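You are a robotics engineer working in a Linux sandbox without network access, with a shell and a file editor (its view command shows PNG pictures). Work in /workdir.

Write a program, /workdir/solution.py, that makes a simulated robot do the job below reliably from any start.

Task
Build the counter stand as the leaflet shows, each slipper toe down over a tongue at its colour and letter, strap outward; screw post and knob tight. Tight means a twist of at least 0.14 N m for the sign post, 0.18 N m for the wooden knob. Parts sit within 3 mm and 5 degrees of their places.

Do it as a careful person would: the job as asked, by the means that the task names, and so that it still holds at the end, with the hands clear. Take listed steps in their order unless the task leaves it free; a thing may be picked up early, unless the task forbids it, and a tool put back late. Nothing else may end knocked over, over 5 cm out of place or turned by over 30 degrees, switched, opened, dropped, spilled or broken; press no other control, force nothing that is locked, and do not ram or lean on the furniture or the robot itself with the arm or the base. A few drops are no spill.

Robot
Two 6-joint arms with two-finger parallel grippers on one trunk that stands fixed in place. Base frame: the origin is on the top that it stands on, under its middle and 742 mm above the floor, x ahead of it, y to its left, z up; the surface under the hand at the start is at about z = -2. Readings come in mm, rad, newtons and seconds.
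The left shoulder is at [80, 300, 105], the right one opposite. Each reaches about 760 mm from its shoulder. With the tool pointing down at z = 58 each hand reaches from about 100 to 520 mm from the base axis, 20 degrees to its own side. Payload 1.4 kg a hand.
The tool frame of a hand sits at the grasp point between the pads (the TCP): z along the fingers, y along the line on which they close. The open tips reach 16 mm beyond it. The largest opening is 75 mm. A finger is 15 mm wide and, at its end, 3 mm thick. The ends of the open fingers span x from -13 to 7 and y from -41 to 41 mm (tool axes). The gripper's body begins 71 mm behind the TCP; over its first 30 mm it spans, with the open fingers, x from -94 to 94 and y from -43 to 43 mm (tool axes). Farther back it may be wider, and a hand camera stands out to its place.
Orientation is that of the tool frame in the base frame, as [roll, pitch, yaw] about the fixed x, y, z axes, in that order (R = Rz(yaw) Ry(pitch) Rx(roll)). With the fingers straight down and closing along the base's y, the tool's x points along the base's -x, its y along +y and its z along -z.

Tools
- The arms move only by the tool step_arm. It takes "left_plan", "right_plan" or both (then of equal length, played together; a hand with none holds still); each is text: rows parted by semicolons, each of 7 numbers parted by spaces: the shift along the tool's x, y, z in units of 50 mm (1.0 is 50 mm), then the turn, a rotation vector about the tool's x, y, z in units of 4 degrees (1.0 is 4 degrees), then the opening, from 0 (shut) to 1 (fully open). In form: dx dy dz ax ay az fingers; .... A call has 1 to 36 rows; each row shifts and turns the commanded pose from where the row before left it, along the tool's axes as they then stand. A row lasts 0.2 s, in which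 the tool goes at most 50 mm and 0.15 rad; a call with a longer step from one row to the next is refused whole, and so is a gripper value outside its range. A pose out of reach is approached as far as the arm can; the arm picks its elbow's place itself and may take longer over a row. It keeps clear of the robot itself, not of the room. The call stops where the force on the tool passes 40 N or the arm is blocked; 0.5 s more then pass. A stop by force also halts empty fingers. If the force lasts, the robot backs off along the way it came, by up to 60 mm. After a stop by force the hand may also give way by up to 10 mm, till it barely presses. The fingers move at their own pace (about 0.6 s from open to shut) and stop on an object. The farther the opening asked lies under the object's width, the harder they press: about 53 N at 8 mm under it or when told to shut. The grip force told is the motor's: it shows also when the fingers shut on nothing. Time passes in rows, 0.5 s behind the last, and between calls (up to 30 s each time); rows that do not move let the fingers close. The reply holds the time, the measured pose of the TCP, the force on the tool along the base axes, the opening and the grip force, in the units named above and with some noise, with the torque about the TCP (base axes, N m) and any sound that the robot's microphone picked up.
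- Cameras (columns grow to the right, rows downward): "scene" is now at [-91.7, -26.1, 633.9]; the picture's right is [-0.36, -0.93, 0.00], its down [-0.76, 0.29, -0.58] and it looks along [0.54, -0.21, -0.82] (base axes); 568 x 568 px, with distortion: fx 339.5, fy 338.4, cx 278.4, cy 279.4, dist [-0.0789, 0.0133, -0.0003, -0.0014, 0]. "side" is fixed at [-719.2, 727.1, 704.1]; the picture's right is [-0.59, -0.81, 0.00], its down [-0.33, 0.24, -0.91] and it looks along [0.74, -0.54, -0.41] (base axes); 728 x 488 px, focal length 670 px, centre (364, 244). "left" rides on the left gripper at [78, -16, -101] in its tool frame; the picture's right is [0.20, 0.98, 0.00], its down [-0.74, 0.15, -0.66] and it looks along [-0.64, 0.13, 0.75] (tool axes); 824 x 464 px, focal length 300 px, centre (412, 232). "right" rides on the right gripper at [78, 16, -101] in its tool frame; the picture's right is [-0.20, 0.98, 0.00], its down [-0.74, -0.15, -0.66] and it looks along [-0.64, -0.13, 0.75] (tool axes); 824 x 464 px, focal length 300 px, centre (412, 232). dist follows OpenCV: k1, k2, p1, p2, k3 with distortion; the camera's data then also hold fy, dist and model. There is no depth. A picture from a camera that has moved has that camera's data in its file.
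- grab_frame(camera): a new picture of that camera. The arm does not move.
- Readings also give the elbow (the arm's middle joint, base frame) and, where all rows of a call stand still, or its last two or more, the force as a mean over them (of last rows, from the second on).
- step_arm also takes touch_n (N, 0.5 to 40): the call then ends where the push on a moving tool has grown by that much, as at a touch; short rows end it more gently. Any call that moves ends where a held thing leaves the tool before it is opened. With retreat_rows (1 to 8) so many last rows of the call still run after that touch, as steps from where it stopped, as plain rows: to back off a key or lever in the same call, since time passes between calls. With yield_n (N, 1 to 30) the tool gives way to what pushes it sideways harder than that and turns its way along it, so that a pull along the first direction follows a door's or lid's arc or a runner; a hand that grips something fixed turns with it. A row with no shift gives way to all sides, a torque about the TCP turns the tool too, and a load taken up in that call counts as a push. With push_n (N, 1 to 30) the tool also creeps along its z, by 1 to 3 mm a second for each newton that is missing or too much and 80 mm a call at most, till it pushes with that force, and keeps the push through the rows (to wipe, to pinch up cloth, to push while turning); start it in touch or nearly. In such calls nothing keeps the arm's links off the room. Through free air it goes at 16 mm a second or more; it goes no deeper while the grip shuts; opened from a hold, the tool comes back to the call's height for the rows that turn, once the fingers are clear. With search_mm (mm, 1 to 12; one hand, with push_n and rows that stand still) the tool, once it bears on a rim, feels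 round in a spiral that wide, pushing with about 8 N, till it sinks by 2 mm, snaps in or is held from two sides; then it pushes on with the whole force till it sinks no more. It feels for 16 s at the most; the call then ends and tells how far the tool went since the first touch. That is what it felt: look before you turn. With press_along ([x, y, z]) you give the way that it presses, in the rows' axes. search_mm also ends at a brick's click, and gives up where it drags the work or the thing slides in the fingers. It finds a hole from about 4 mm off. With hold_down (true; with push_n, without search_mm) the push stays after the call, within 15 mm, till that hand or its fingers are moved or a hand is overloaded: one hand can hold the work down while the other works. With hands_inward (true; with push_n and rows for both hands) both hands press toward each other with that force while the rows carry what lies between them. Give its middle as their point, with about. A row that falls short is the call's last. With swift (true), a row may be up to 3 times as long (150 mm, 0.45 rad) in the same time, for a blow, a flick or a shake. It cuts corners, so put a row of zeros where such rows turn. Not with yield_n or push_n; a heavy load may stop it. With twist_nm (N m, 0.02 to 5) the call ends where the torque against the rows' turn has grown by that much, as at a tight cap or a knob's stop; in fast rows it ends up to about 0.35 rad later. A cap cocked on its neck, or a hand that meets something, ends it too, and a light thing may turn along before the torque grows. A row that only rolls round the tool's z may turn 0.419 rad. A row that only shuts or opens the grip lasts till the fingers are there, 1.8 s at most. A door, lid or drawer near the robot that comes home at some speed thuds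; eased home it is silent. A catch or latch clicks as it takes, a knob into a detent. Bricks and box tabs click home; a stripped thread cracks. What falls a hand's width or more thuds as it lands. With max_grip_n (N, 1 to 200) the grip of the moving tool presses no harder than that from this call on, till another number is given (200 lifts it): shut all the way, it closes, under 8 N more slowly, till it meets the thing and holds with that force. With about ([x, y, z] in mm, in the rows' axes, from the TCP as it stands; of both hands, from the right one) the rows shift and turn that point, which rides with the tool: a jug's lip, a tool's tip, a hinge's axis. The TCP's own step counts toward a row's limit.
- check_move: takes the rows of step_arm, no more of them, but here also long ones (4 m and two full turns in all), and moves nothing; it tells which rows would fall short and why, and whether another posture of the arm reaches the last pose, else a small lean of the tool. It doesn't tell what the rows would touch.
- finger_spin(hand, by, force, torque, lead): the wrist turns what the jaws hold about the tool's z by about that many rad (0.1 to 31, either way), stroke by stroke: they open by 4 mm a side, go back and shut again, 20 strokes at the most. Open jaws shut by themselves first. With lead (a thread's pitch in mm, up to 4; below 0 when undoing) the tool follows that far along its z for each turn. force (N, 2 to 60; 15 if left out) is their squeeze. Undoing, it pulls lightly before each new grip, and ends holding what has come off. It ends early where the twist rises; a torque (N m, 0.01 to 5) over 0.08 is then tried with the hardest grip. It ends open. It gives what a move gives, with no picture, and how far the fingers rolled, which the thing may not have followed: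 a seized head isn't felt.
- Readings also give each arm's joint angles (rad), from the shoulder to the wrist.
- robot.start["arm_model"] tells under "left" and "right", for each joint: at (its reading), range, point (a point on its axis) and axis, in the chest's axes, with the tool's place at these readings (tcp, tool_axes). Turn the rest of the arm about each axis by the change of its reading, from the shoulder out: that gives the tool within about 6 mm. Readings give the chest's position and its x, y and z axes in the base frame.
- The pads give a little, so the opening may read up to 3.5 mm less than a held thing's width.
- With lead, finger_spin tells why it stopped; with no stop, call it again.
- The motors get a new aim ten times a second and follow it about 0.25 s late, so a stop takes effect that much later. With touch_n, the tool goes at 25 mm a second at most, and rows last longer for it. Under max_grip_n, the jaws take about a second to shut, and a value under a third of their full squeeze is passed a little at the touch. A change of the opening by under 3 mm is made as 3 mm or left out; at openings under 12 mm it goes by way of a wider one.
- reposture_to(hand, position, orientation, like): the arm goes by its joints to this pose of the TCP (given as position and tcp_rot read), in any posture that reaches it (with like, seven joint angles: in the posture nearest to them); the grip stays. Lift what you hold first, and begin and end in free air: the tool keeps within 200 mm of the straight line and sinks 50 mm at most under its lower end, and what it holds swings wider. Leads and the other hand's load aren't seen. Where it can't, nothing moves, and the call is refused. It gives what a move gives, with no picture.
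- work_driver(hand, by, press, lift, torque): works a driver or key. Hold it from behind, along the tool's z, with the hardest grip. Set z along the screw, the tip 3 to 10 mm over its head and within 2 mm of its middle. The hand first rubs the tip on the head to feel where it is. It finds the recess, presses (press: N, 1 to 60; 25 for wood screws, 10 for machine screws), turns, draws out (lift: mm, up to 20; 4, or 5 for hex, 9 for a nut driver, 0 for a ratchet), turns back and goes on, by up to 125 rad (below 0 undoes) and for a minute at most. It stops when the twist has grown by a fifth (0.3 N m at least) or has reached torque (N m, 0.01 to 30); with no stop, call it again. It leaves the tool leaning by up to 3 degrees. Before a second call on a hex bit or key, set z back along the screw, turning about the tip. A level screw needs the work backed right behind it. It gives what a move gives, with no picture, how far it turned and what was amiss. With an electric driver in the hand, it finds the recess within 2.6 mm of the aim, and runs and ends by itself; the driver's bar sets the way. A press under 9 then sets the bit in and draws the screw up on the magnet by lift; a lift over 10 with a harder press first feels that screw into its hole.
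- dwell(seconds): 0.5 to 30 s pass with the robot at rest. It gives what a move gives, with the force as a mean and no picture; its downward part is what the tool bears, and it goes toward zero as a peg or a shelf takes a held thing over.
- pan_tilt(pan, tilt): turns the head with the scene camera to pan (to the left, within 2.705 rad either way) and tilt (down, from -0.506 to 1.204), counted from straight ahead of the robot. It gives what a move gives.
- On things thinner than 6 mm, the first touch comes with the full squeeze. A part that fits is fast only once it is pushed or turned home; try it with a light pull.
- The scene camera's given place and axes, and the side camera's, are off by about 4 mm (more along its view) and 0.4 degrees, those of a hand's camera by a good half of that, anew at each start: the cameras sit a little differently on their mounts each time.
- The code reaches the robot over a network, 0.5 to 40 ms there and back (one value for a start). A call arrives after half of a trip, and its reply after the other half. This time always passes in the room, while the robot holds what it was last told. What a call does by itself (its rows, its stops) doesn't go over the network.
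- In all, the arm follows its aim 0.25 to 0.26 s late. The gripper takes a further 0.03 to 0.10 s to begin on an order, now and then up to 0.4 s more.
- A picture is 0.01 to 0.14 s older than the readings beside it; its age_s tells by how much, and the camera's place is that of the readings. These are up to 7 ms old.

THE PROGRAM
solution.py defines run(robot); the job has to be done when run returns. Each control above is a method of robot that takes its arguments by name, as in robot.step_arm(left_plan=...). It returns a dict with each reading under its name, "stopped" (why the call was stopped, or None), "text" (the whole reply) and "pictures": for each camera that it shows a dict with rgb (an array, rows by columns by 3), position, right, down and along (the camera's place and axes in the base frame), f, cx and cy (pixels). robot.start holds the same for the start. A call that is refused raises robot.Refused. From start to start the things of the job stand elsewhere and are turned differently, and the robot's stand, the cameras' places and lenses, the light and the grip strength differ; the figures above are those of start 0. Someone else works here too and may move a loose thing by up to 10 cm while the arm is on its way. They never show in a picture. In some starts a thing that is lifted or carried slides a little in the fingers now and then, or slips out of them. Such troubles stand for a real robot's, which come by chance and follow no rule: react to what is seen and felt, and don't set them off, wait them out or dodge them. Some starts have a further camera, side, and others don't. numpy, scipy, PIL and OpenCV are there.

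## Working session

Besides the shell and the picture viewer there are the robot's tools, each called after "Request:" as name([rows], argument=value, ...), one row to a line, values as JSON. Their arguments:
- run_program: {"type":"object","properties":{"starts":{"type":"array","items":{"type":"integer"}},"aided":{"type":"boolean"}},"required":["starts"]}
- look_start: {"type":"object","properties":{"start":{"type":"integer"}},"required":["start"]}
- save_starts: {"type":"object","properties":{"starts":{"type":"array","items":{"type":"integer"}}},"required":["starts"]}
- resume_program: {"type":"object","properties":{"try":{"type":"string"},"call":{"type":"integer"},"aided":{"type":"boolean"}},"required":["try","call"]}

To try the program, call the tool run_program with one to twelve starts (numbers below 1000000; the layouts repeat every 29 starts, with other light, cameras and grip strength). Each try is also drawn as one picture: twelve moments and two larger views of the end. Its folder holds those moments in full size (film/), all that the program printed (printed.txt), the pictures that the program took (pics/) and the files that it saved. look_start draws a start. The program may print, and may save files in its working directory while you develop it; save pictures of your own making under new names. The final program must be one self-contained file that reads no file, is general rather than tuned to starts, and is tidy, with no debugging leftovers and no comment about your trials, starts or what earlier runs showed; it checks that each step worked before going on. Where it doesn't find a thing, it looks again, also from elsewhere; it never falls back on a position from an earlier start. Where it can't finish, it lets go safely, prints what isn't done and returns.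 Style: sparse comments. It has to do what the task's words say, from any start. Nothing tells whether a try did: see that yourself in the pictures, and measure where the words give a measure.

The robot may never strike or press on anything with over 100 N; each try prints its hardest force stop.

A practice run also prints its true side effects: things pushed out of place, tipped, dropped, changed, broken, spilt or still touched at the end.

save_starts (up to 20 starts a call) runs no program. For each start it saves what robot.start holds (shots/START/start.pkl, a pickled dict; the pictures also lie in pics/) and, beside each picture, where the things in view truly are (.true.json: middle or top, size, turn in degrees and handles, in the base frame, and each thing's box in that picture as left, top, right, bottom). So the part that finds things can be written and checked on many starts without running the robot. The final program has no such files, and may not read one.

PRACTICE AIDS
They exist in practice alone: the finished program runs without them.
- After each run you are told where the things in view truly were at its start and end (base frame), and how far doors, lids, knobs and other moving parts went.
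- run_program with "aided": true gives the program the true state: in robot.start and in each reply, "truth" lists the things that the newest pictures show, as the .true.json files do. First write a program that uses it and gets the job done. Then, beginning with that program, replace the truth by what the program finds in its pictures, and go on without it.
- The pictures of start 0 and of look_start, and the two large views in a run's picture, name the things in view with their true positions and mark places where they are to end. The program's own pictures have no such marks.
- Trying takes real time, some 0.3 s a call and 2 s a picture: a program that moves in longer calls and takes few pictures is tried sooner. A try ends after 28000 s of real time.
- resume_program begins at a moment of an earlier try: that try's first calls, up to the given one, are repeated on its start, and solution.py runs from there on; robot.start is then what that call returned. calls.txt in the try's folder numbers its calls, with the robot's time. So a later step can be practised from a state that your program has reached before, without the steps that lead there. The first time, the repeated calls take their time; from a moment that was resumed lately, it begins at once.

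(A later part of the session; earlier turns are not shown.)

Request:
run_program(starts=[218,219,220,221,222,223,224,225,226,227,228,229])

```text
start 218: the program ran to its end; ended at 2144 s after 1060 calls; force stops 0; side effects: none; picture: runs/056_start218/film.png
truly, at the start (base frame, mm): stand base middle [522.0, 144.0, 15.0], turned 179.0 degrees; small orange right-foot slipper middle [352.0, -215.0, 19.0], turned 18.0 degrees; small orange left-foot slipper middle [414.0, 535.0, 19.0], turned 177.0 degrees; small purple right-foot slipper middle [79.0, 501.0, 19.0], turned 110.0 degrees; small purple left-foot slipper middle [623.0, -190.0, 19.0], turned -173.0 degrees; small teal right-foot slipper middle [157.0, -82.0, 19.0], turned -164.0 degrees; small teal left-foot slipper middle [290.0, 516.0, 19.0], turned 174.0 degrees; wooden tongue middle [189.0, 361.0, 61.0], turned -96.0 degrees; wooden tongue middle [223.0, 357.0, 61.0], turned -96.0 degrees; wooden tongue middle [263.0, 353.0, 61.0], turned -96.0 degrees; wooden tongue middle [308.0, 348.0, 61.0], turned -96.0 degrees; wooden tongue middle [348.0, 343.0, 61.0], turned -96.0 degrees; wooden tongue middle [382.0, 339.0, 61.0], turned -96.0 degrees; stand sign middle [305.0, 84.0, 20.0], turned -65.0 degrees; sign post middle [444.0, -57.0, 135.0], turned -73.0 degrees; wooden knob middle [252.0, 199.0, 9.0], turned -147.0 degrees
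truly, at the end (base frame, mm): stand base middle [522.0, 144.0, 15.0], turned 179.0 degrees; small orange right-foot slipper middle [565.0, 229.0, 101.0], turned -29.0 degrees; small orange left-foot slipper middle [476.0, 227.0, 101.0], turned 28.0 degrees; small purple right-foot slipper middle [428.0, 140.0, 101.0], turned 91.0 degrees; small purple left-foot slipper middle [467.0, 67.0, 101.0], turned 148.0 degrees; small teal right-foot slipper middle [567.0, 60.0, 102.0], turned -151.0 degrees; small teal left-foot slipper middle [617.0, 140.0, 102.0], turned -91.0 degrees; wooden tongue middle [437.0, 145.0, 62.0], turned 89.0 degrees; wooden tongue middle [564.0, 71.0, 62.0], turned -151.0 degrees; wooden tongue middle [565.0, 218.0, 62.0], turned 149.0 degrees; wooden tongue middle [607.0, 143.0, 62.0], turned -91.0 degrees; wooden tongue middle [480.0, 218.0, 62.0], turned -151.0 degrees; wooden tongue middle [478.0, 72.0, 63.0], turned 149.0 degrees; stand sign middle [523.0, 145.0, 238.0], turned -1.0 degrees; sign post middle [522.0, 144.0, 149.0], turned 0.0 degrees; wooden knob middle [522.0, 144.0, 277.0], turned -165.0 degrees

start 219: the program ran to its end; ended at 2007 s after 997 calls; force stops 0; side effects: none; picture: runs/056_start219/film.png
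truly, at the start (base frame, mm): stand base middle [390.0, -157.0, 16.0], turned -90.0 degrees; small orange right-foot slipper middle [377.0, -538.0, 20.0], turned -10.0 degrees; small orange left-foot slipper middle [499.0, 162.0, 20.0], turned 179.0 degrees; small purple right-foot slipper middle [252.0, 275.0, 20.0], turned -18.0 degrees; small purple left-foot slipper middle [509.0, -565.0, 20.0], turned -7.0 degrees; small teal right-foot slipper middle [192.0, -475.0, 20.0], turned 113.0 degrees; small teal left-foot slipper middle [387.0, 247.0, 20.0], turned 173.0 degrees; wooden tongue middle [213.0, 38.0, 62.0], turned -87.0 degrees; wooden tongue middle [247.0, 40.0, 62.0], turned -87.0 degrees; wooden tongue middle [287.0, 42.0, 62.0], turned -87.0 degrees; wooden tongue middle [333.0, 45.0, 62.0], turned -87.0 degrees; wooden tongue middle [373.0, 47.0, 62.0], turned -87.0 degrees; wooden tongue middle [407.0, 49.0, 62.0], turned -87.0 degrees; stand sign middle [624.0, -176.0, 21.0], turned 38.0 degrees; sign post middle [600.0, -348.0, 135.0], turned -59.0 degrees; wooden knob middle [213.0, -237.0, 10.0], turned -109.0 degrees
truly, at the end (base frame, mm): stand base middle [390.0, -157.0, 16.0], turned -90.0 degrees; small orange right-foot slipper middle [306.0, -112.0, 103.0], turned 60.0 degrees; small orange left-foot slipper middle [306.0, -201.0, 102.0], turned 119.0 degrees; small purple right-foot slipper middle [390.0, -252.0, 102.0], turned -180.0 degrees; small purple left-foot slipper middle [469.0, -210.0, 102.0], turned -122.0 degrees; small teal right-foot slipper middle [469.0, -105.0, 102.0], turned -58.0 degrees; small teal left-foot slipper middle [391.0, -62.0, 102.0], turned 0.0 degrees; wooden tongue middle [390.0, -242.0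, 63.0], turned -180.0 degrees; wooden tongue middle [463.0, -114.0, 63.0], turned -60.0 degrees; wooden tongue middle [463.0, -200.0, 63.0], turned -120.0 degrees; wooden tongue middle [391.0, -72.0, 63.0], turned -180.0 degrees; wooden tongue middle [317.0, -200.0, 63.0], turned -60.0 degrees; wooden tongue middle [317.0, -114.0, 63.0], turned -120.0 degrees; stand sign middle [390.0, -156.0, 239.0], turned 90.0 degrees; sign post middle [390.0, -157.0, 149.0], turned 16.0 degrees; wooden knob middle [390.0, -157.0, 278.0], turned -134.0 degrees

start 220: the program ran to its end; ended at 471 s after 259 calls; force stops 0; side effects: stand tongue4 is still touched; picture: runs/056_start220/film.png
truly, at the start (base frame, mm): stand base middle [360.0, 161.0, 18.0], turned -87.0 degrees; small orange right-foot slipper middle [377.0, -216.0, 22.0], turned 1.0 degrees; small orange left-foot slipper middle [425.0, 523.0, 22.0], turned 177.0 degrees; small purple right-foot slipper middle [199.0, 616.0, 22.0], turned -166.0 degrees; small purple left-foot slipper middle [553.0, -189.0, 22.0], turned 83.0 degrees; small teal right-foot slipper middle [225.0, -189.0, 22.0], turned -15.0 degrees; small teal left-foot slipper middle [324.0, 559.0, 22.0], turned 180.0 degrees; wooden tongue middle [215.0, 359.0, 64.0], turned -90.0 degrees; wooden tongue middle [249.0, 360.0, 64.0], turned -90.0 degrees; wooden tongue middle [289.0, 360.0, 64.0], turned -90.0 degrees; wooden tongue middle [335.0, 360.0, 64.0], turned -90.0 degrees; wooden tongue middle [375.0, 361.0, 64.0], turned -90.0 degrees; wooden tongue middle [409.0, 361.0, 64.0], turned -90.0 degrees; stand sign middle [133.0, -37.0, 23.0], turned 38.0 degrees; sign post middle [552.0, -5.0, 137.0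], turned -70.0 degrees; wooden knob middle [387.0, -59.0, 12.0], turned 43.0 degrees
truly, at the end (base frame, mm): stand base middle [360.0, 161.0, 18.0], turned -87.0 degrees; small orange right-foot slipper middle [377.0, -216.0, 22.0], turned 1.0 degrees; small orange left-foot slipper middle [425.0, 523.0, 22.0], turned 177.0 degrees; small purple right-foot slipper middle [199.0, 616.0, 22.0], turned -166.0 degrees; small purple left-foot slipper middle [553.0, -189.0, 22.0], turned 83.0 degrees; small teal right-foot slipper middle [225.0, -189.0, 22.0], turned -15.0 degrees; small teal left-foot slipper middle [324.0, 559.0, 22.0], turned 180.0 degrees; wooden tongue middle [355.0, 410.0, 71.0], turned -179.0 degrees; wooden tongue middle [357.0, 371.0, 79.0], turned -179.0 degrees; wooden tongue middle [433.0, 124.0, 65.0], turned -117.0 degrees; wooden tongue middle [429.0, 206.0, 65.0], turned -57.0 degrees; wooden tongue middle [357.0, 241.0, 110.0], turned -178.0 degrees; wooden tongue middle [364.0, 82.0, 65.0], turned -177.0 degrees; stand sign middle [133.0, -37.0, 23.0], turned 38.0 degrees; sign post middle [552.0, -5.0, 137.0], turned -70.0 degrees; wooden knob middle [387.0, -59.0, 12.0], turned 43.0 degrees
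STOP the tongue at teal L the tongue 2 is not in the hand as expected

start 221: the program ran to its end; ended at 2102 s after 1093 calls; force stops 0; side effects: none; picture: runs/056_start221/film.png
truly, at the start (base frame, mm): stand base middle [375.0, 205.0, 13.0], turned -98.0 degrees; small orange right-foot slipper middle [368.0, -142.0, 17.0], turned 6.0 degrees; small orange left-foot slipper middle [492.0, 510.0, 17.0], turned -178.0 degrees; small purple right-foot slipper middle [136.0, 597.0, 17.0], turned 3.0 degrees; small purple left-foot slipper middle [578.0, -195.0, 17.0], turned 92.0 degrees; small teal right-foot slipper middle [258.0, -113.0, 17.0], turned 1.0 degrees; small teal left-foot slipper middle [398.0, 581.0, 17.0], turned -180.0 degrees; wooden tongue middle [196.0, 446.0, 59.0], turned -100.0 degrees; wooden tongue middle [229.0, 440.0, 59.0], turned -100.0 degrees; wooden tongue middle [269.0, 433.0, 59.0], turned -100.0 degrees; wooden tongue middle [314.0, 425.0, 59.0], turned -100.0 degrees; wooden tongue middle [354.0, 418.0, 59.0], turned -100.0 degrees; wooden tongue middle [387.0, 412.0, 59.0], turned -100.0 degrees; stand sign middle [276.0, 16.0, 18.0], turned -177.0 degrees; sign post middle [580.0, 118.0, 132.0], turned -128.0 degrees; wooden knob middle [131.0, 55.0, 7.0], turned -2.0 degrees
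truly, at the end (base frame, mm): stand base middle [375.0, 205.0, 13.0], turned -98.0 degrees; small orange right-foot slipper middle [299.0, 262.0, 99.0], turned 51.0 degrees; small orange left-foot slipper middle [285.0, 175.0, 98.0], turned 112.0 degrees; small purple right-foot slipper middle [365.0, 111.0, 99.0], turned 172.0 degrees; small purple left-foot slipper middle [448.0, 145.0, 99.0], turned -128.0 degrees; small teal right-foot slipper middle [458.0, 253.0, 98.0], turned -68.0 degrees; small teal left-foot slipper middle [391.0, 299.0, 99.0], turned -8.0 degrees; wooden tongue middle [296.0, 175.0, 60.0], turned -68.0 degrees; wooden tongue middle [308.0, 258.0, 60.0], turned -128.0 degrees; wooden tongue middle [452.0, 240.0, 61.0], turned -68.0 degrees; wooden tongue middle [363.0, 121.0, 60.0], turned 172.0 degrees; wooden tongue middle [387.0, 289.0, 60.0], turned 172.0 degrees; wooden tongue middle [441.0, 152.0, 60.0], turned -128.0 degrees; stand sign middle [375.0, 205.0, 236.0], turned 82.0 degrees; sign post middle [375.0, 205.0, 146.0], turned -117.0 degrees; wooden knob middle [375.0, 205.0, 275.0], turned 149.0 degrees
The slipper at teal R still leans.

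start 222: the program ran to its end; ended at 2324 s after 1169 calls; force stops 0; side effects: none; picture: runs/056_start222/film.png
truly, at the start (base frame, mm): stand base middle [408.0, 137.0, 14.0], turned -85.0 degrees; small orange right-foot slipper middle [370.0, -202.0, 18.0], turned 4.0 degrees; small orange left-foot slipper middle [449.0, 531.0, 18.0], turned 179.0 degrees; small purple right-foot slipper middle [140.0, 550.0, 18.0], turned 171.0 degrees; small purple left-foot slipper middle [566.0, -258.0, 18.0], turned -173.0 degrees; small teal right-foot slipper middle [156.0, -282.0, 18.0], turned 6.0 degrees; small teal left-foot slipper middle [295.0, 517.0, 18.0], turned -179.0 degrees; wooden tongue middle [223.0, 372.0, 60.0], turned -106.0 degrees; wooden tongue middle [256.0, 363.0, 60.0], turned -106.0 degrees; wooden tongue middle [294.0, 352.0, 60.0], turned -106.0 degrees; wooden tongue middle [338.0, 340.0, 60.0], turned -106.0 degrees; wooden tongue middle [377.0, 329.0, 60.0], turned -106.0 degrees; wooden tongue middle [410.0, 320.0, 60.0], turned -106.0 degrees; stand sign middle [164.0, -31.0, 19.0], turned -64.0 degrees; sign post middle [540.0, -63.0, 134.0], turned -123.0 degrees; wooden knob middle [184.0, 221.0, 8.0], turned -33.0 degrees
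truly, at the end (base frame, mm): stand base middle [408.0, 137.0, 14.0], turned -85.0 degrees; small orange right-foot slipper middle [321.0, 175.0, 100.0], turned 66.0 degrees; small orange left-foot slipper middle [328.0, 86.0, 100.0], turned 124.0 degrees; small purple right-foot slipper middle [422.0, 43.0, 100.0], turned -174.0 degrees; small purple left-foot slipper middle [492.0, 94.0, 100.0], turned -116.0 degrees; small teal right-foot slipper middle [486.0, 190.0, 100.0], turned -57.0 degrees; small teal left-foot slipper middle [401.0, 231.0, 100.0], turned 5.0 degrees; wooden tongue middle [331.0, 173.0, 61.0], turned -115.0 degrees; wooden tongue middle [338.0, 89.0, 61.0], turned -55.0 degrees; wooden tongue middle [484.0, 100.0, 61.0], turned -115.0 degrees; wooden tongue middle [416.0, 53.0, 61.0], turned -175.0 degrees; wooden tongue middle [401.0, 221.0, 61.0], turned -175.0 degrees; wooden tongue middle [478.0, 185.0, 61.0], turned -55.0 degrees; stand sign middle [408.0, 137.0, 237.0], turned -82.0 degrees; sign post middle [408.0, 137.0, 148.0], turned -92.0 degrees; wooden knob middle [408.0, 137.0, 276.0], turned -138.0 degrees

start 223: the program ran to its end; ended at 2081 s after 1029 calls; force stops 0; side effects: none; picture: runs/056_start223/film.png
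truly, at the start (base frame, mm): stand base middle [279.0, -208.0, 17.0], turned -16.0 degrees; small orange right-foot slipper middle [297.0, -601.0, 21.0], turned -7.0 degrees; small orange left-foot slipper middle [471.0, 128.0, 21.0], turned 167.0 degrees; small purple right-foot slipper middle [230.0, 144.0, 21.0], turned 169.0 degrees; small purple left-foot slipper middle [467.0, -647.0, 21.0], turned 141.0 degrees; small teal right-foot slipper middle [55.0, -567.0, 21.0], turned 63.0 degrees; small teal left-foot slipper middle [338.0, 140.0, 21.0], turned -169.0 degrees; wooden tongue middle [286.0, 1.0, 63.0], turned -99.0 degrees; wooden tongue middle [319.0, -4.0, 63.0], turned -99.0 degrees; wooden tongue middle [359.0, -10.0, 63.0], turned -99.0 degrees; wooden tongue middle [404.0, -17.0, 63.0], turned -99.0 degrees; wooden tongue middle [444.0, -23.0, 63.0], turned -99.0 degrees; wooden tongue middle [477.0, -29.0, 63.0], turned -99.0 degrees; stand sign middle [557.0, -250.0, 22.0], turned 111.0 degrees; sign post middle [486.0, -448.0, 136.0], turned -121.0 degrees; wooden knob middle [140.0, -423.0, 11.0], turned 16.0 degrees
truly, at the end (base frame, mm): stand base middle [279.0, -207.0, 17.0], turned -16.0 degrees; small orange right-foot slipper middle [213.0, -275.0, 103.0], turned 135.0 degrees; small orange left-foot slipper middle [296.0, -301.0, 103.0], turned -168.0 degrees; small purple right-foot slipper middle [371.0, -232.0, 103.0], turned -105.0 degrees; small purple left-foot slipper middle [347.0, -141.0, 103.0], turned -47.0 degrees; small teal right-foot slipper middle [252.0, -117.0, 103.0], turned 15.0 degrees; small teal left-foot slipper middle [190.0, -176.0, 103.0], turned 73.0 degrees; wooden tongue middle [341.0, -149.0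, 64.0], turned -46.0 degrees; wooden tongue middle [299.0, -290.0, 64.0], turned -166.0 degrees; wooden tongue middle [361.0, -231.0, 64.0], turned -106.0 degrees; wooden tongue middle [259.0, -125.0, 64.0], turned -166.0 degrees; wooden tongue middle [218.0, -266.0, 64.0], turned -46.0 degrees; wooden tongue middle [198.0, -183.0, 64.0], turned -106.0 degrees; stand sign middle [280.0, -208.0, 240.0], turned 164.0 degrees; sign post middle [279.0, -207.0, 150.0], turned -63.0 degrees; wooden knob middle [279.0, -207.0, 279.0], turned 50.0 degrees

start 224: the program ran to its end; ended at 2041 s after 995 calls; force stops 0; side effects: none; picture: runs/056_start224/film.png
truly, at the start (base frame, mm): stand base middle [418.0, 173.0, 12.0], turned -6.0 degrees; small orange right-foot slipper middle [368.0, -118.0, 16.0], turned -4.0 degrees; small orange left-foot slipper middle [520.0, 530.0, 16.0], turned -179.0 degrees; small purple right-foot slipper middle [163.0, 606.0, 16.0], turned 3.0 degrees; small purple left-foot slipper middle [487.0, -205.0, 16.0], turned -4.0 degrees; small teal right-foot slipper middle [220.0, -190.0, 16.0], turned -147.0 degrees; small teal left-foot slipper middle [368.0, 553.0, 16.0], turned 139.0 degrees; wooden tongue middle [302.0, 387.0, 58.0], turned -102.0 degrees; wooden tongue middle [335.0, 380.0, 58.0], turned -102.0 degrees; wooden tongue middle [374.0, 372.0, 58.0], turned -102.0 degrees; wooden tongue middle [419.0, 362.0, 58.0], turned -102.0 degrees; wooden tongue middle [458.0, 354.0, 58.0], turned -102.0 degrees; wooden tongue middle [491.0, 346.0, 58.0], turned -102.0 degrees; stand sign middle [116.0, 148.0, 17.0], turned -163.0 degrees; sign post middle [628.0, 92.0, 131.0], turned -58.0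 degrees; wooden knob middle [228.0, 138.0, 6.0], turned -2.0 degrees
truly, at the end (base frame, mm): stand base middle [418.0, 173.0, 12.0], turned -6.0 degrees; small orange right-foot slipper middle [364.0, 94.0, 98.0], turned 145.0 degrees; small orange left-foot slipper middle [453.0, 84.0, 98.0], turned -157.0 degrees; small purple right-foot slipper middle [512.0, 168.0, 98.0], turned -95.0 degrees; small purple left-foot slipper middle [474.0, 249.0, 99.0], turned -36.0 degrees; small teal right-foot slipper middle [376.0, 257.0, 98.0], turned 23.0 degrees; small teal left-foot slipper middle [324.0, 188.0, 98.0], turned 82.0 degrees; wooden tongue middle [502.0, 164.0, 59.0], turned -96.0 degrees; wooden tongue middle [452.0, 95.0, 59.0], turned -156.0 degrees; wooden tongue middle [468.0, 241.0, 59.0], turned 144.0 degrees; wooden tongue middle [383.0, 250.0, 59.0], turned -156.0 degrees; wooden tongue middle [334.0, 183.0, 59.0], turned -96.0 degrees; wooden tongue middle [368.0, 104.0, 59.0], turned -36.0 degrees; stand sign middle [418.0, 173.0, 235.0], turned 173.0 degrees; sign post middle [418.0, 173.0, 145.0], turned 102.0 degrees; wooden knob middle [418.0, 173.0, 274.0], turned -24.0 degrees

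start 225: the program ran to its end; ended at 1681 s after 884 calls; force stops 0; side effects: none; picture: runs/056_start225/film.png
truly, at the start (base frame, mm): stand base middle [303.0, 133.0, 13.0], turned -82.0 degrees; small orange right-foot slipper middle [349.0, -294.0, 17.0], turned 3.0 degrees; small orange left-foot slipper middle [384.0, 479.0, 17.0], turned -169.0 degrees; small purple right-foot slipper middle [114.0, 534.0, 17.0], turned -118.0 degrees; small purple left-foot slipper middle [573.0, -242.0, 17.0], turned 60.0 degrees; small teal right-foot slipper middle [166.0, -164.0, 17.0], turned -23.0 degrees; small teal left-foot slipper middle [263.0, 482.0, 17.0], turned -178.0 degrees; wooden tongue middle [162.0, 318.0, 60.0], turned -84.0 degrees; wooden tongue middle [196.0, 322.0, 60.0], turned -84.0 degrees; wooden tongue middle [236.0, 327.0, 60.0], turned -84.0 degrees; wooden tongue middle [281.0, 332.0, 60.0], turned -84.0 degrees; wooden tongue middle [321.0, 336.0, 60.0], turned -84.0 degrees; wooden tongue middle [355.0, 340.0, 60.0], turned -84.0 degrees; stand sign middle [518.0, 148.0, 18.0], turned 24.0 degrees; sign post middle [547.0, 1.0, 133.0], turned -117.0 degrees; wooden knob middle [344.0, -145.0, 7.0], turned -27.0 degrees
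truly, at the end (base frame, mm): stand base middle [303.0, 133.0, 13.0], turned -82.0 degrees; small orange right-foot slipper middle [210.0, 156.0, 99.0], turned 69.0 degrees; small orange left-foot slipper middle [222.0, 82.0, 99.0], turned 127.0 degrees; small purple right-foot slipper middle [329.0, 41.0, 99.0], turned -171.0 degrees; small purple left-foot slipper middle [391.0, 98.0, 100.0], turned -112.0 degrees; small teal right-foot slipper middle [377.0, 191.0, 100.0], turned -52.0 degrees; small teal left-foot slipper middle [277.0, 224.0, 97.0], turned 6.0 degrees; wooden tongue middle [287.0, 216.0, 62.0], turned -172.0 degrees; wooden tongue middle [235.0, 81.0, 61.0], turned -52.0 degrees; wooden tongue middle [223.0, 162.0, 61.0], turned 68.0 degrees; wooden tongue middle [382.0, 102.0, 61.0], turned -112.0 degrees; wooden tongue middle [318.0, 49.0, 61.0], turned -172.0 degrees; wooden tongue middle [369.0, 186.0, 61.0], turned -52.0 degrees; stand sign middle [303.0, 133.0, 237.0], turned -58.0 degrees; sign post middle [303.0, 133.0, 147.0], turned -38.0 degrees; wooden knob middle [344.0, -145.0, 7.0], turned -27.0 degrees
STOP the sign no clear way for the right arm

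start 226: the program ran to its end; ended at 1919 s after 954 calls; force stops 0; side effects: none; picture: runs/056_start226/film.png
truly, at the start (base frame, mm): stand base middle [368.0, 265.0, 15.0], turned 90.0 degrees; small orange right-foot slipper middle [361.0, -62.0, 19.0], turned 16.0 degrees; small orange left-foot slipper middle [444.0, 635.0, 19.0], turned 175.0 degrees; small purple right-foot slipper middle [67.0, 586.0, 19.0], turned -92.0 degrees; small purple left-foot slipper middle [474.0, -212.0, 19.0], turned -80.0 degrees; small teal right-foot slipper middle [103.0, -113.0, 19.0], turned -178.0 degrees; small teal left-foot slipper middle [255.0, 603.0, 19.0], turned 175.0 degrees; wooden tongue middle [144.0, 437.0, 62.0], turned -87.0 degrees; wooden tongue middle [178.0, 438.0, 62.0], turned -87.0 degrees; wooden tongue middle [218.0, 440.0, 62.0], turned -87.0 degrees; wooden tongue middle [264.0, 443.0, 62.0], turned -87.0 degrees; wooden tongue middle [304.0, 445.0, 62.0], turned -87.0 degrees; wooden tongue middle [338.0, 446.0, 62.0], turned -87.0 degrees; stand sign middle [141.0, 121.0, 20.0], turned -72.0 degrees; sign post middle [572.0, 81.0, 135.0], turned -110.0 degrees; wooden knob middle [484.0, 97.0, 9.0], turned -149.0 degrees
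truly, at the end (base frame, mm): stand base middle [368.0, 265.0, 15.0], turned 90.0 degrees; small orange right-foot slipper middle [451.0, 219.0, 102.0], turned -119.0 degrees; small orange left-foot slipper middle [451.0, 310.0, 102.0], turned -61.0 degrees; small purple right-foot slipper middle [369.0, 359.0, 102.0], turned -1.0 degrees; small purple left-foot slipper middle [288.0, 315.0, 102.0], turned 59.0 degrees; small teal right-foot slipper middle [287.0, 217.0, 102.0], turned 121.0 degrees; small teal left-foot slipper middle [362.0, 170.0, 101.0], turned 178.0 degrees; wooden tongue middle [295.0, 307.0, 63.0], turned -120.0 degrees; wooden tongue middle [295.0, 222.0, 63.0], turned -60.0 degrees; wooden tongue middle [442.0, 223.0, 63.0], turned -120.0 degrees; wooden tongue middle [442.0, 307.0, 63.0], turned -60.0 degrees; wooden tongue middle [368.0, 350.0, 63.0], turned -180.0 degrees; wooden tongue middle [368.0, 180.0, 63.0], turned -180.0 degrees; stand sign middle [369.0, 265.0, 239.0], turned 90.0 degrees; sign post middle [368.0, 265.0, 149.0], turned -36.0 degrees; wooden knob middle [368.0, 265.0, 278.0], turned -133.0 degrees

start 227: the program ran to its end; ended at 2128 s after 1081 calls; force stops 0; side effects: none; picture: runs/056_start227/film.png
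truly, at the start (base frame, mm): stand base middle [393.0, 236.0, 14.0], turned -91.0 degrees; small orange right-foot slipper middle [336.0, -199.0, 18.0], turned -27.0 degrees; small orange left-foot slipper middle [496.0, 606.0, 18.0], turned -174.0 degrees; small purple right-foot slipper middle [124.0, 505.0, 18.0], turned 24.0 degrees; small purple left-foot slipper middle [568.0, -156.0, 18.0], turned 65.0 degrees; small teal right-foot slipper middle [219.0, -149.0, 18.0], turned -6.0 degrees; small teal left-foot slipper middle [285.0, 585.0, 18.0], turned 171.0 degrees; wooden tongue middle [248.0, 453.0, 60.0], turned -101.0 degrees; wooden tongue middle [281.0, 446.0, 60.0], turned -101.0 degrees; wooden tongue middle [320.0, 438.0, 60.0], turned -101.0 degrees; wooden tongue middle [365.0, 429.0, 60.0], turned -101.0 degrees; wooden tongue middle [405.0, 422.0, 60.0], turned -101.0 degrees; wooden tongue middle [438.0, 415.0, 60.0], turned -101.0 degrees; stand sign middle [175.0, 216.0, 19.0], turned -144.0 degrees; sign post middle [616.0, 116.0, 133.0], turned -92.0 degrees; wooden knob middle [238.0, -5.0, 8.0], turned 63.0 degrees
truly, at the end (base frame, mm): stand base middle [393.0, 236.0, 14.0], turned -92.0 degrees; small orange right-foot slipper middle [314.0, 288.0, 100.0], turned 59.0 degrees; small orange left-foot slipper middle [309.0, 193.0, 100.0], turned 117.0 degrees; small purple right-foot slipper middle [395.0, 141.0, 100.0], turned 180.0 degrees; small purple left-foot slipper middle [469.0, 180.0, 100.0], turned -124.0 degrees; small teal right-foot slipper middle [470.0, 293.0, 100.0], turned -63.0 degrees; small teal left-foot slipper middle [396.0, 331.0, 100.0], turned 0.0 degrees; wooden tongue middle [465.0, 191.0,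 61.0], turned -122.0 degrees; wooden tongue middle [395.0, 321.0, 61.0], turned 178.0 degrees; wooden tongue middle [466.0, 279.0, 62.0], turned -61.0 degrees; wooden tongue middle [391.0, 151.0, 61.0], turned 178.0 degrees; wooden tongue middle [321.0, 280.0, 61.0], turned -122.0 degrees; wooden tongue middle [318.0, 196.0, 61.0], turned -62.0 degrees; stand sign middle [394.0, 236.0, 237.0], turned -90.0 degrees; sign post middle [393.0, 236.0, 148.0], turned -65.0 degrees; wooden knob middle [393.0, 236.0, 276.0], turned 175.0 degrees
The slipper at teal R still leans.

start 228: the program ran to its end; ended at 1935 s after 980 calls; force stops 0; side effects: none; picture: runs/056_start228/film.png
truly, at the start (base frame, mm): stand base middle [374.0, 160.0, 15.0], turned -89.0 degrees; small orange right-foot slipper middle [362.0, -156.0, 19.0], turned -1.0 degrees; small orange left-foot slipper middle [405.0, 552.0, 19.0], turned -170.0 degrees; small purple right-foot slipper middle [72.0, 539.0, 19.0], turned -32.0 degrees; small purple left-foot slipper middle [532.0, -212.0, 19.0], turned 122.0 degrees; small teal right-foot slipper middle [241.0, -238.0, 19.0], turned 11.0 degrees; small teal left-foot slipper middle [274.0, 562.0, 19.0], turned -141.0 degrees; wooden tongue middle [178.0, 335.0, 61.0], turned -73.0 degrees; wooden tongue middle [211.0, 345.0, 61.0], turned -73.0 degrees; wooden tongue middle [249.0, 356.0, 61.0], turned -73.0 degrees; wooden tongue middle [293.0, 369.0, 61.0], turned -73.0 degrees; wooden tongue middle [331.0, 380.0, 61.0], turned -73.0 degrees; wooden tongue middle [364.0, 390.0, 61.0], turned -73.0 degrees; stand sign middle [165.0, 109.0, 20.0], turned 110.0 degrees; sign post middle [452.0, -78.0,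 134.0], turned -56.0 degrees; wooden knob middle [233.0, -98.0, 9.0], turned -125.0 degrees
truly, at the end (base frame, mm): stand base middle [373.0, 161.0, 15.0], turned -89.0 degrees; small orange right-foot slipper middle [290.0, 205.0, 101.0], turned 61.0 degrees; small orange left-foot slipper middle [289.0, 117.0, 101.0], turned 120.0 degrees; small purple right-foot slipper middle [379.0, 66.0, 101.0], turned -177.0 degrees; small purple left-foot slipper middle [454.0, 110.0, 101.0], turned -120.0 degrees; small teal right-foot slipper middle [452.0, 214.0, 101.0], turned -57.0 degrees; small teal left-foot slipper middle [371.0, 255.0, 101.0], turned 2.0 degrees; wooden tongue middle [301.0, 117.0, 62.0], turned -59.0 degrees; wooden tongue middle [299.0, 201.0, 62.0], turned -119.0 degrees; wooden tongue middle [371.0, 245.0, 62.0], turned 1.0 degrees; wooden tongue middle [448.0, 120.0, 62.0], turned -119.0 degrees; wooden tongue middle [446.0, 205.0, 62.0], turned -59.0 degrees; wooden tongue middle [376.0, 76.0, 62.0], turned -179.0 degrees; stand sign middle [374.0, 160.0, 238.0], turned -88.0 degrees; sign post middle [373.0, 161.0, 149.0], turned 16.0 degrees; wooden knob middle [373.0, 161.0, 277.0], turned -61.0 degrees

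start 229: the program ran to its end; ended at 1901 s after 958 calls; force stops 0; side effects: none; picture: runs/056_start229/film.png
truly, at the start (base frame, mm): stand base middle [344.0, -181.0, 17.0], turned -104.0 degrees; small orange right-foot slipper middle [380.0, -563.0, 21.0], turned 0.0 degrees; small orange left-foot slipper middle [453.0, 214.0, 21.0], turned 176.0 degrees; small purple right-foot slipper middle [208.0, 178.0, 21.0], turned 4.0 degrees; small purple left-foot slipper middle [551.0, -552.0, 21.0], turned 162.0 degrees; small teal right-foot slipper middle [204.0, -550.0, 21.0], turned 38.0 degrees; small teal left-foot slipper middle [339.0, 166.0, 21.0], turned 174.0 degrees; wooden tongue middle [261.0, 22.0, 63.0], turned -88.0 degrees; wooden tongue middle [295.0, 24.0, 63.0], turned -88.0 degrees; wooden tongue middle [335.0, 25.0, 63.0], turned -88.0 degrees; wooden tongue middle [381.0, 27.0, 63.0], turned -88.0 degrees; wooden tongue middle [421.0, 29.0, 63.0], turned -88.0 degrees; wooden tongue middle [455.0, 30.0, 63.0], turned -88.0 degrees; stand sign middle [442.0, -391.0, 22.0], turned -21.0 degrees; sign post middle [553.0, -403.0, 137.0], turned -95.0 degrees; wooden knob middle [177.0, -416.0, 11.0], turned 115.0 degrees
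truly, at the end (base frame, mm): stand base middle [344.0, -181.0, 17.0], turned -104.0 degrees; small orange right-foot slipper middle [273.0, -118.0, 103.0], turned 47.0 degrees; small orange left-foot slipper middle [251.0, -203.0, 103.0], turned 105.0 degrees; small purple right-foot slipper middle [323.0, -273.0, 103.0], turned 167.0 degrees; small purple left-foot slipper middle [409.0, -250.0, 103.0], turned -136.0 degrees; small teal right-foot slipper middle [434.0, -154.0, 103.0], turned -73.0 degrees; small teal left-foot slipper middle [370.0, -90.0, 103.0], turned -16.0 degrees; wooden tongue middle [365.0, -99.0, 64.0], turned -14.0 degrees; wooden tongue middle [323.0, -263.0, 64.0], turned 166.0 degrees; wooden tongue middle [425.0, -157.0, 64.0], turned -74.0 degrees; wooden tongue middle [404.0, -240.0, 64.0], turned -134.0 degrees; wooden tongue middle [283.0, -122.0, 64.0], turned -134.0 degrees; wooden tongue middle [262.0, -203.0, 64.0], turned -74.0 degrees; stand sign middle [344.0, -180.0, 240.0], turned 76.0 degrees; sign post middle [344.0, -181.0, 151.0], turned -4.0 degrees; wooden knob middle [344.0, -181.0, 279.0], turned -94.0 degrees
```

```bash
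cd /workdir; grep TROUBLE runs/056*/log.txt | cut -c1-170; cat dev/lg.sh
```

```text
runs/056_start220/log.txt: 436.0 TROUBLE the tongue 2 is not in the hand as expected
runs/056_start220/log.txt: 440.8 TROUBLE the tongue 2 is not in the hand as expected
runs/056_start220/log.txt: 440.8 TROUBLE no room to put the tongue 2 down
runs/056_start220/log.txt: 447.2 TROUBLE the tongue 2 is not in the hand as expected
runs/056_start220/log.txt: 447.2 TROUBLE no room to put the tongue 2 down
runs/056_start220/log.txt: 454.1 TROUBLE the tongue 2 is not in the hand as expected
runs/056_start220/log.txt: 454.1 TROUBLE no room to put the tongue 2 down
runs/056_start220/log.txt: 460.0 TROUBLE the tongue 2 is not in the hand as expected
runs/056_start222/log.txt:1124.0 TROUBLE no clear way for the left arm
runs/056_start224/log.txt: 574.7 TROUBLE no clear way for the left arm
runs/056_start224/log.txt:1494.0 TROUBLE the sign slipped out of the fingers
runs/056_start225/log.txt:1147.2 TROUBLE the post is not in the hand as expected
runs/056_start225/log.txt:1507.0 TROUBLE the sign did not stay in its place
runs/056_start225/log.txt:1663.0 TROUBLE no clear way for the right arm
runs/056_start225/log.txt:1665.4 TROUBLE no clear way for the right arm
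runs/056_start225/log.txt:1667.6 TROUBLE no clear way for the right arm
runs/056_start225/log.txt:1669.8 TROUBLE no clear way for the right arm
runs/056_start225/log.txt:1672.0 TROUBLE no clear way for the right arm
runs/056_start225/log.txt:1674.3 TROUBLE no clear way for the right arm
runs/056_start225/log.txt:1676.5 TROUBLE no clear way for the right arm
runs/056_start229/log.txt:1392.4 TROUBLE the sign slipped out of the fingers
# sh lg.sh RUN [t0 t1]
for r in /workdir/runs/$1; do echo $r; awk -v a=${2:-0} -v b=${3:-99999} '$1+0>=a && $1+0<=b' $r/log.txt | grep -v " pic \| base \| sight \| settle \|restored\|reply: stopped\| watch \| seek \| lean \| foot \| mount \| leaflet \| bring " | sed "s,; the commanded pose is now the measured one,,; s,(.* hand): ,," | cut -c1-150 | grep -v "^   *File\|^      "; done
```

View /workdir/runs/056_start220/film.png

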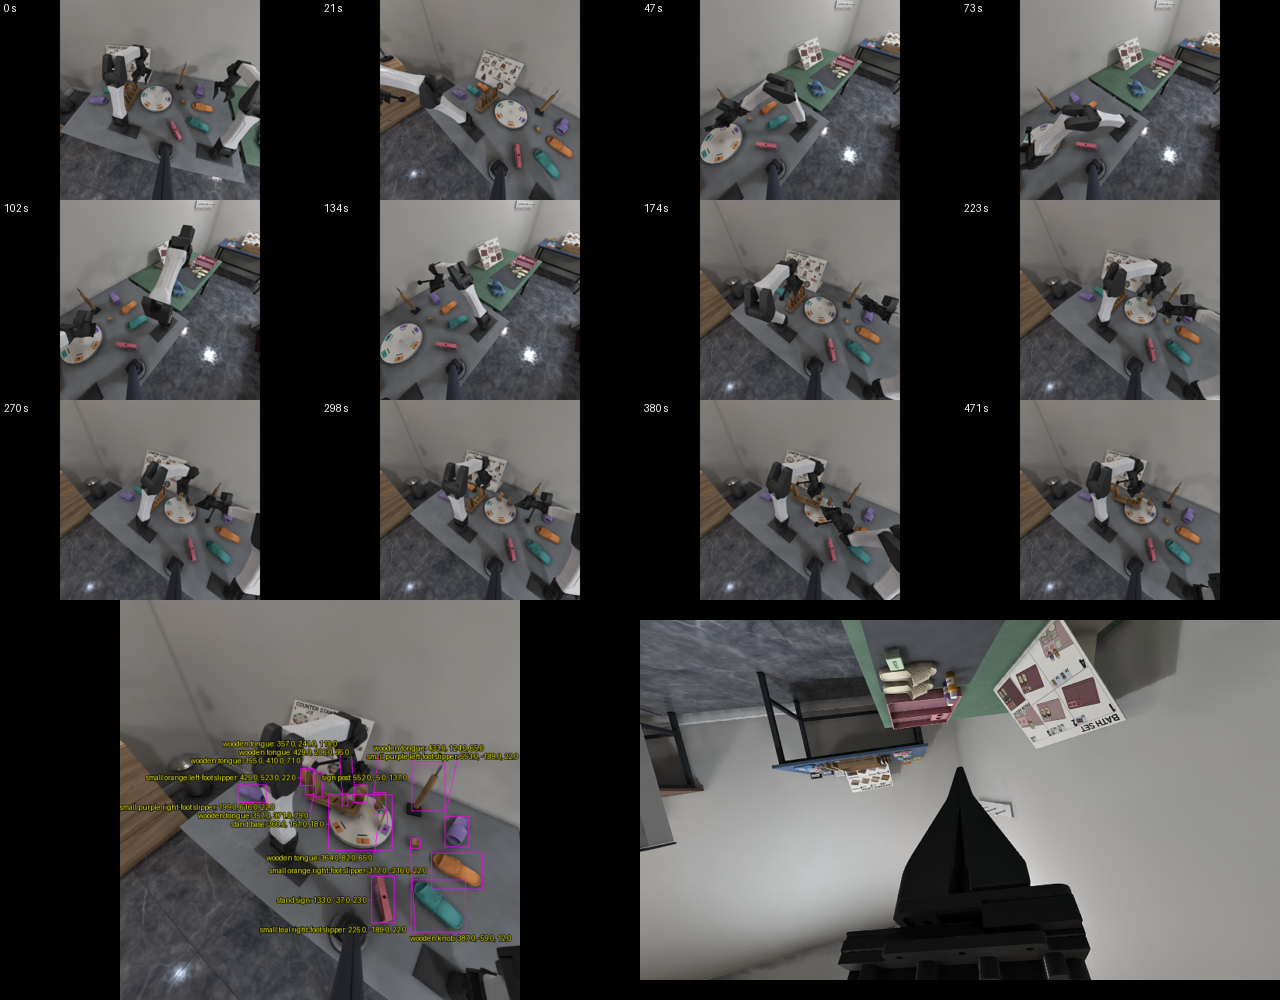

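```bash
cd /workdir/dev; sh lg.sh 056_start220 335 445; grep -n "def take" -A62 carry.py | head -120
```

```text
/workdir/runs/056_start220
 343.5 slot 0 [-0.5 0.7 -14.8]
 349.5 MOUNTED tongue 1 [-0.2 -0.6 -1.1 -2.8 0.0 0.3]
 349.5 CHECKPOINT 197 the tongue at teal L cpu 40
 351.4 TAKE tongue 2 left grasp 69 [0.0 0.0 93.0] [0.00 -0.34 -0.94] 36 cost 1.55 0.00 28.00
 364.5 closed 34.90 36 52.90 [-0.3 0.5 -2.7] [-0.36 -0.43 -0.78 -0.24 -0.01 -0.06]
 374.1 SLID tongue 2 [-1.3 -0.3 -0.4 -0.2 0.2 -0.5] 0.30 0.30
 380.2 SLID tongue 2 [-0.95 -0.53 -0.64 -0.25 -0.10 -0.73] 0.29 0.29
 380.2 feel 1 4
 404.0 slot 0 [-0.2 -3.3 3.1]
 406.8 SLID tongue 2 [-1.3 -0.5 -0.6 -0.5 0.3 -0.4] 0.29 0.29
 406.8 feel 1 3
 428.4 slot 1 [2.4 -1.2 3.5]
 436.0 SLID tongue 2 [-0.3 -0.5 -1.0 -0.2 -3.2 -0.0] 0.16 0.16
 436.0 CHECKPOINT 241 
 436.0 TROUBLE the tongue 2 is not in the hand as expected
 440.8 SLID tongue 2 [-0.4 -0.3 -0.7 0.0 -3.1 0.1] 0.19 0.19
 440.8 CHECKPOINT 245 
 440.8 TROUBLE the tongue 2 is not in the hand as expected
 440.8 CHECKPOINT 245 
 440.8 TROUBLE no room to put the tongue 2 down
131:    def take(self, thing, goals):
132-        rig, rack = self.rig, self.rig.things["rack"]
133-        holder = rack if thing in rack.seats else thing
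134-        self.glance(holder)
135-        self.make_sure(holder)
136-        total, ways = self.pick_costs(thing, goals)
137-        k, g = np.unravel_index(total.argmin(), total.shape)
138-        height, rise = np.ptp(at(thing.T, thing.points)[:, 2]), self.rise(thing)
139-        draggable = thing.pad and height < 80 and thing.drags < 3 + thing.cramped
140-        if draggable and total[k, g] > MAKESHIFT and self.drag(thing, goals):
141-            return
142-        if thing.cramped < 6 and (np.isinf(total[k, g]) or thing.misses[k, g] > thing.cramped + 1):
143-            thing.cramped += 2
144-            return
145-        if np.isinf(total[k, g]):
146-            holder.rough = True
147-            raise Trouble("neither hand can take the %s" % thing.name)
148-        arm, G, width, way = rig.arms[k], thing.grasps[g], thing.widths[g], ways[k, g]
149-        note("TAKE", thing.name, arm.name, "grasp", g, G[:3, 3], G[:3, 2], width, "cost", total[k, g], way, rise)
150-        self.set_jaws(arm, opening(width))
151-        planned = self.holds(thing)[g]
152-        thing.misses[k] += 0.7 * thing.like(G)
153-        try:
154-            self.approach(arm, planned, way)
155-        except Blocked:
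156-            return self.get_clear(arm)
157-        if self.glance(holder):
158-            thing.misses = 0 * thing.misses
159-            return
160-        view = arm.look()
161-        rig.sight_base(view)
162-        rig.loosen(thing, [4, 4, 1.5, 2, 2, 5] if thing.fallen else thing.spread, thing.level_axes(thing.T))
163-        fit = rig.sight(thing, view, 0.7 if thing.misses[k, g] < 1 else 0.35)
164-        if not fit.ok and fit.shown > 30:
165-            holder.rough = True
166-            return
167-        W = self.holds(thing)[g]
168-        cost = price(arm, thing, W[None], np.array([width]), rise, thing.cramped + 2)[0][0]
169-        if apart(W, planned)[0] > 12 or np.isinf(cost):
170-            return
171-        squaring, width = thing.gripped(G, width)
172-        if self.close_on(arm, shifted(W, -3 * (height < 8) * UP), way, width, thing):
173-            rack.fill({tongue: seat for tongue, seat in rack.seats.items() if tongue is not thing})
174-            if thing.soft:
175-                arm.grip(9, 5)
176-            self.attach(thing, arm, width, thing.T @ squaring)
177-            thing.source, thing.misses, thing.cramped = thing.T, 0 * thing.misses, 0
178-            arm.line(shifted(arm.T, rise * thing.rising()), 9)
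179-            if total[k, g] > MAKESHIFT:
180-                self.put_down(thing, goals)
181-
182-    def approach(self, arm, W, way):
183-        """Go to where the fingers can slide on to W: from behind it, or failing that from beside it."""
184-        q, room = arm.chain.ik(np.array([backed(W, way, far) for far in (60, 48, 36, 18, 0)]))
185-        self.give_way(arm, q, 50)
186-        try:
187-            self.travel(arm, q[np.argmax(np.where(room > 0, arm.space().clearance(q, 14), -99)[:3])], q[3:])
188-        except Blocked:
189-            poses = [backed(W, way, far) @ pose(p=[x, 0, 0]) for far in (45, 30) for x in (-25, 25, -38, 38)]
190-            beside, room = arm.chain.ik(np.array(poses))
191-            clear = np.where(room > 0, arm.space().clearance(beside, 14), 0)
192-            if clear.max() < 5:
193-                raise
```

```bash
cd /workdir/runs/056_start220; awk '$1+0>=349 && $1+0<=381' log.txt | cut -c1-170; sed -n 195,220p calls.txt | cut -c1-200; ls pics | sed -n 1,3p; cd /workdir/dev; grep -n "def rising" -A8 parts.py; grep -n "def rise" -A14 carry.py; grep -n "class Tongue" -A32 parts.py; grep -n "class Rack" -A32 parts.py
```

```text
 349.5   pic 196 left the tongue at purple R
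 349.5   pic 197 right the tongue at purple R
 349.5   base left True 65 0.99 [-0.12 0.17 -0.23 -0.08 0.00 0.10 0.06] 1.68
 349.5   base right True 89 0.95 [0.13 -0.41 0.20 -0.04 0.05 -0.02 0.07] 0.74
 349.5   sight tongue 1 left True 92 0.85 17 [-0.3 -0.3 -2.4 -1.6 0.2 -0.0 -0.0] 2.11
 349.5   sight tongue 1 right True 83 0.94 8 [0.0 -0.3 1.2 -1.3 -0.1 0.6 -0.2] 3.60
 349.5 MOUNTED tongue 1 [-0.2 -0.6 -1.1 -2.8 0.0 0.3]
 349.5 CHECKPOINT 197 the tongue at teal L cpu 40
 351.4   pic 199 scene the tongue at teal L
 351.4   seek rack 0.12/0.51
 351.4   seek purple slipper 1 0.82/0.87 0.51/0.61 0.08/0.18 0.08/0.17
 351.4   seek purple slipper 2 0.74/0.82 0.48/0.57 0.11/0.21 0.18/0.38
 351.4   seek teal slipper 1 0.19/0.50 0.17/0.49 0.00/0.00 0.29/0.99
 351.4   seek teal slipper 2
 351.4   seek orange slipper 1 0.58/0.98 0.26/0.49 0.21/0.44 0.27/0.61
 351.4   seek orange slipper 2
 351.4   seek sign 0.80/0.91 0.80/0.91 0.04/0.16 0.04/0.16
 351.4   seek post 0.62/0.82
 351.4   seek knob
 351.4 TAKE tongue 2 left grasp 69 [0.0 0.0 93.0] [0.00 -0.34 -0.94] 36 cost 1.55 0.00 28.00
 357.9   pic 203 scene the tongue at teal L
 357.9   seek rack 0.65/0.87 0.09/0.25 0.05/0.18 0.05/0.20
 357.9   seek purple slipper 1 0.78/0.84 0.49/0.58 0.09/0.20 0.07/0.16
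 357.9   seek purple slipper 2 0.20/0.53 0.28/0.79 0.13/0.49 0.11/0.44
 357.9   seek teal slipper 1
 357.9   seek teal slipper 2
 357.9   seek orange slipper 1 0.58/0.97 0.28/0.52 0.22/0.46 0.26/0.58
 357.9   seek orange slipper 2 0.28/0.94 0.28/0.91 0.21/0.97 0.15/0.60
 357.9   seek sign 0.82/0.92 0.82/0.92 0.03/0.11 0.03/0.11
 357.9   seek post 0.73/0.97
 357.9   seek knob
 357.9   pic 204 left the tongue at teal L
 357.9   base left True 74 0.99 [-0.93 0.89 0.53 0.02 -0.09 0.19 0.04] 6.27
 357.9   sight tongue 2 left True 45 0.77 13 [0.2 -3.0 -0.4 0.2 -0.1 -0.0 -0.2] 3.54
 364.5 closed 34.90 36 52.90 [-0.3 0.5 -2.7] [-0.36 -0.43 -0.78 -0.24 -0.01 -0.06]
 366.4 bring tongue 2 left 1.01
 371.2 watch 901 280 1.80
 374.1   pic 213 left the tongue at teal L
 374.1   pic 214 right the tongue at teal L
 374.1   base left True 176 0.84 [-1.8 1.1 -0.1 0.0 0.1 0.1 -0.0] 13.24
 374.1   base right True 150 0.71 [-0.20 0.47 0.31 -0.02 0.09 -0.00 0.19] 1.57
 374.1   sight tongue 2 left False 77 0.21 22 [0.3 -0.0 1.1 0.4 -0.2 -0.1 -0.0] 1.57
 374.1   sight tongue 2 right True 86 0.54 18 [0.0 5.2 -0.3 3.6 0.2 1.3 -0.1] 2.51
 374.1 SLID tongue 2 [-1.3 -0.3 -0.4 -0.2 0.2 -0.5] 0.30 0.30
 380.2   pic 216 left the tongue at teal L
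 380.2   pic 217 right the tongue at teal L
 380.2   base left True 174 0.84 [0.60 0.13 -0.11 -0.04 -0.16 -0.05 -0.00] 4.14
 380.2   base right True 149 0.72 [-0.02 0.02 -0.04 -0.02 0.02 0.03 0.19] 0.22
 380.2   sight tongue 2 left False 77 0.16 10 [-0.6 -1.8 0.8 -0.8 0.2 -0.1 -0.1] 0.22
 380.2   sight tongue 2 right True 91 0.52 9 [0.04 0.34 0.08 0.13 -0.03 0.24 -0.18] 0.52
 380.2 SLID tongue 2 [-0.95 -0.53 -0.64 -0.25 -0.10 -0.73] 0.29 0.29
 380.2 feel 1 4
195 349.5 s step_arm
196 349.5 s grab_frame
197 349.6 s grab_frame
198 351.4 s pan_tilt
199 351.4 s grab_frame
200 352.3 s check_move
201 356.9 s step_arm
202 357.9 s pan_tilt
203 357.9 s grab_frame
204 358.6 s grab_frame
205 361.3 s step_arm
206 362.8 s step_arm
207 364.5 s step_arm
208 366.4 s step_arm
209 366.5 s check_move
210 371.2 s step_arm
211 371.8 s check_move
212 374.1 s step_arm
213 374.1 s grab_frame
214 374.2 s grab_frame
215 380.2 s step_arm
216 380.2 s grab_frame
217 380.2 s grab_frame
218 386.6 s step_arm
219 388.7 s step_arm
220 390.9 s step_arm
000_left.json
000_left.png
000_right.json
70:    def rising(self):
71-        return self.T[:3, 2] if self.T[2, 2] > 0.99 else UP
72-
73-    @property
74-    def place(self):
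75-        return self.hand.T @ self.grip if self.hand else self.T
76-
77-
78-class Tongue(Thing):
113:    def rise(self, thing):
114-        """How far a thing has to go straight up; one that has fallen on the stand must first get free of it."""
115-        if not self.by_stand(thing, 20):
116-            return thing.lift
117-        heights = np.arange(thing.lift, 125 - 15 * thing.cramped, 6)
118-        free = self.room(thing, np.array([shifted(thing.T, z * UP) for z in heights])) > 3
119-        return heights[np.argmax(np.r_[free[:-1], True])]
120-
121-    def pick_costs(self, thing, goals):
122-        """Cost of the whole way to a goal for each arm and first grasp, and the ways to approach."""
123-        W = self.holds(thing)
124-        costs, ways = zip(*(price(arm, thing, W, thing.widths, self.rise(thing), thing.cramped) for arm in self.rig.arms))
125-        for depth in (0, 2):
126-            total = np.array(costs) + np.minimum(self.values(thing, goals, depth), MAKESHIFT + thing.costs) + thing.misses
127-            if total.min() < 7:
78:class Tongue(Thing):
79-    lift = 28.0
80-    pad = [0, 0, 95]
81-    spread = [2, 2, 0.8, 0.5, 0.5, 1]
82-    play = [0.3, 0.3, 3, 2, 1, 0.7], pose(p=[0, 0, 11])
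83-    rests = [pose(rx(90 * DEG), 2 * UP)]
84-
85-    def __init__(self, name):
86-        a = np.linspace(0, np.pi, 17)
87-        face = np.vstack([[[-18, 0], [18, 0]], np.column_stack([18 * np.cos(a), 104 + 18 * np.sin(a)])])
88-        P = np.array([[x, y, z] for x, z in face for y in (-2, 2)])
89-        swings, grasps = range(-130, 131, 10), []
90-        for flat, edge, cost in ((103, 93, 0), (72, 64, 0.4), (28, 24, 1)):
91-            grasps += fan([0, 0, flat], [0, 1, 0], -UP, swings, 4, cost) + fan([0, 0, edge], [1, 0, 0], -UP, swings, 36, cost)
92-        for z, up in ((z, np.array([0, s, 0.0])) for z in (28, 90) for s in (1, -1)):
93-            grasps += [(above(G, 36, -2, up), 36, 4)
94-                       for G, _, _ in fan([0, 0, z] + 6 * up, [1, 0, 0], -up, range(-70, 71, 10), 36)]
95-        bulk = [box(pose(p=[0, 0, 52]), [18, 2, 52]), drum(pose(rx(90 * DEG), [0, 0, 104]), 18, -2, 2)]
96-        cloud = np.vstack([balls([x, 0, 7], [x, 0, 110], 11, 8) for x in (-10, 10)])
97-        super().__init__(name, "wood", [("wood", P)], bulk, cloud, grasps)
98-
99-
100-class Slipper(Thing):
101-    """Origin under the middle of the sole, y toward the toe; the figures are those of a right foot."""
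102-
103-    soft, squeeze, give, weight = True, 6.5, 22, 0.25
104-    pad, heel = [0, -50, 9], [0, -80.5, 9.5]
105-    rests = [np.eye(4), pose(ry(np.pi) @ rx(-19 * DEG), 44 * UP), pose(ry(np.pi) @ rx(22 * DEG), 48 * UP),
106-             pose(ry(90 * DEG), 31 * UP), pose(ry(-90 * DEG), 31 * UP)]
107-    play = [2, 2, 2, 4, 3, 4], pose(p=[0, 65, 15])
108-    vagueness = variance([0.3, 0.3, 0.3, 0.3, 0.5, 0.3])
109-    SOLE = [[-10.2, -81.6], [10.9, -81.3], [22.9, -73.2], [28.2, -58.4], [28.7, -32.1], [30.5, -12.2], [32.9, 8.1],
110-            [33.6, 27.6], [31.8, 51.1], [24.4, 67.6], [12.6, 78.5], [-3.9, 82.4], [-20, 77.6], [-30.1, 64.2],
219:class Rack(Thing):
220-    SEATS = [pose(p=[0, y, 5]) for y in range(-100, 101, 40)]
221-
222-    def __init__(self, tongues):
223-        super().__init__("rack", "wood", [("wood", corners([-30, -120, 0], [30, 120, 22]))],
224-                         [box(pose(p=[0, 0, 11]), [30, 120, 11])], balls([0, -100, 11], [0, 100, 11], 30, 3), None)
225-        self.fill(dict(zip(tongues, self.SEATS)))
226-
227-    def fill(self, seats):
228-        self.seats = seats
229-        self.shape(self.pieces[:1] + [("wood", at(T, tongue.points)) for tongue, T in seats.items()])
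230-        self.outline = silhouette(self.pieces[:1] + [(None, at(T, corners([-19, -5, 15], [19, 5, 122]))) for T in seats.values()])
231-
232-
233-class Leaflet(Thing):
234-    def __init__(self):
235-        board = at(LEAFLET_LEAN, corners([0, -210, 0], [1, 210, 303]))
236-        bulk = [box(LEAFLET_LEAN @ pose(p=[0, 0, 152]), [4, 213, 154]), box(pose(p=[100, 0, 0]), [100, 213, 4])]
237-        super().__init__("leaflet", "light", [("light", board)], bulk, None, None)
```

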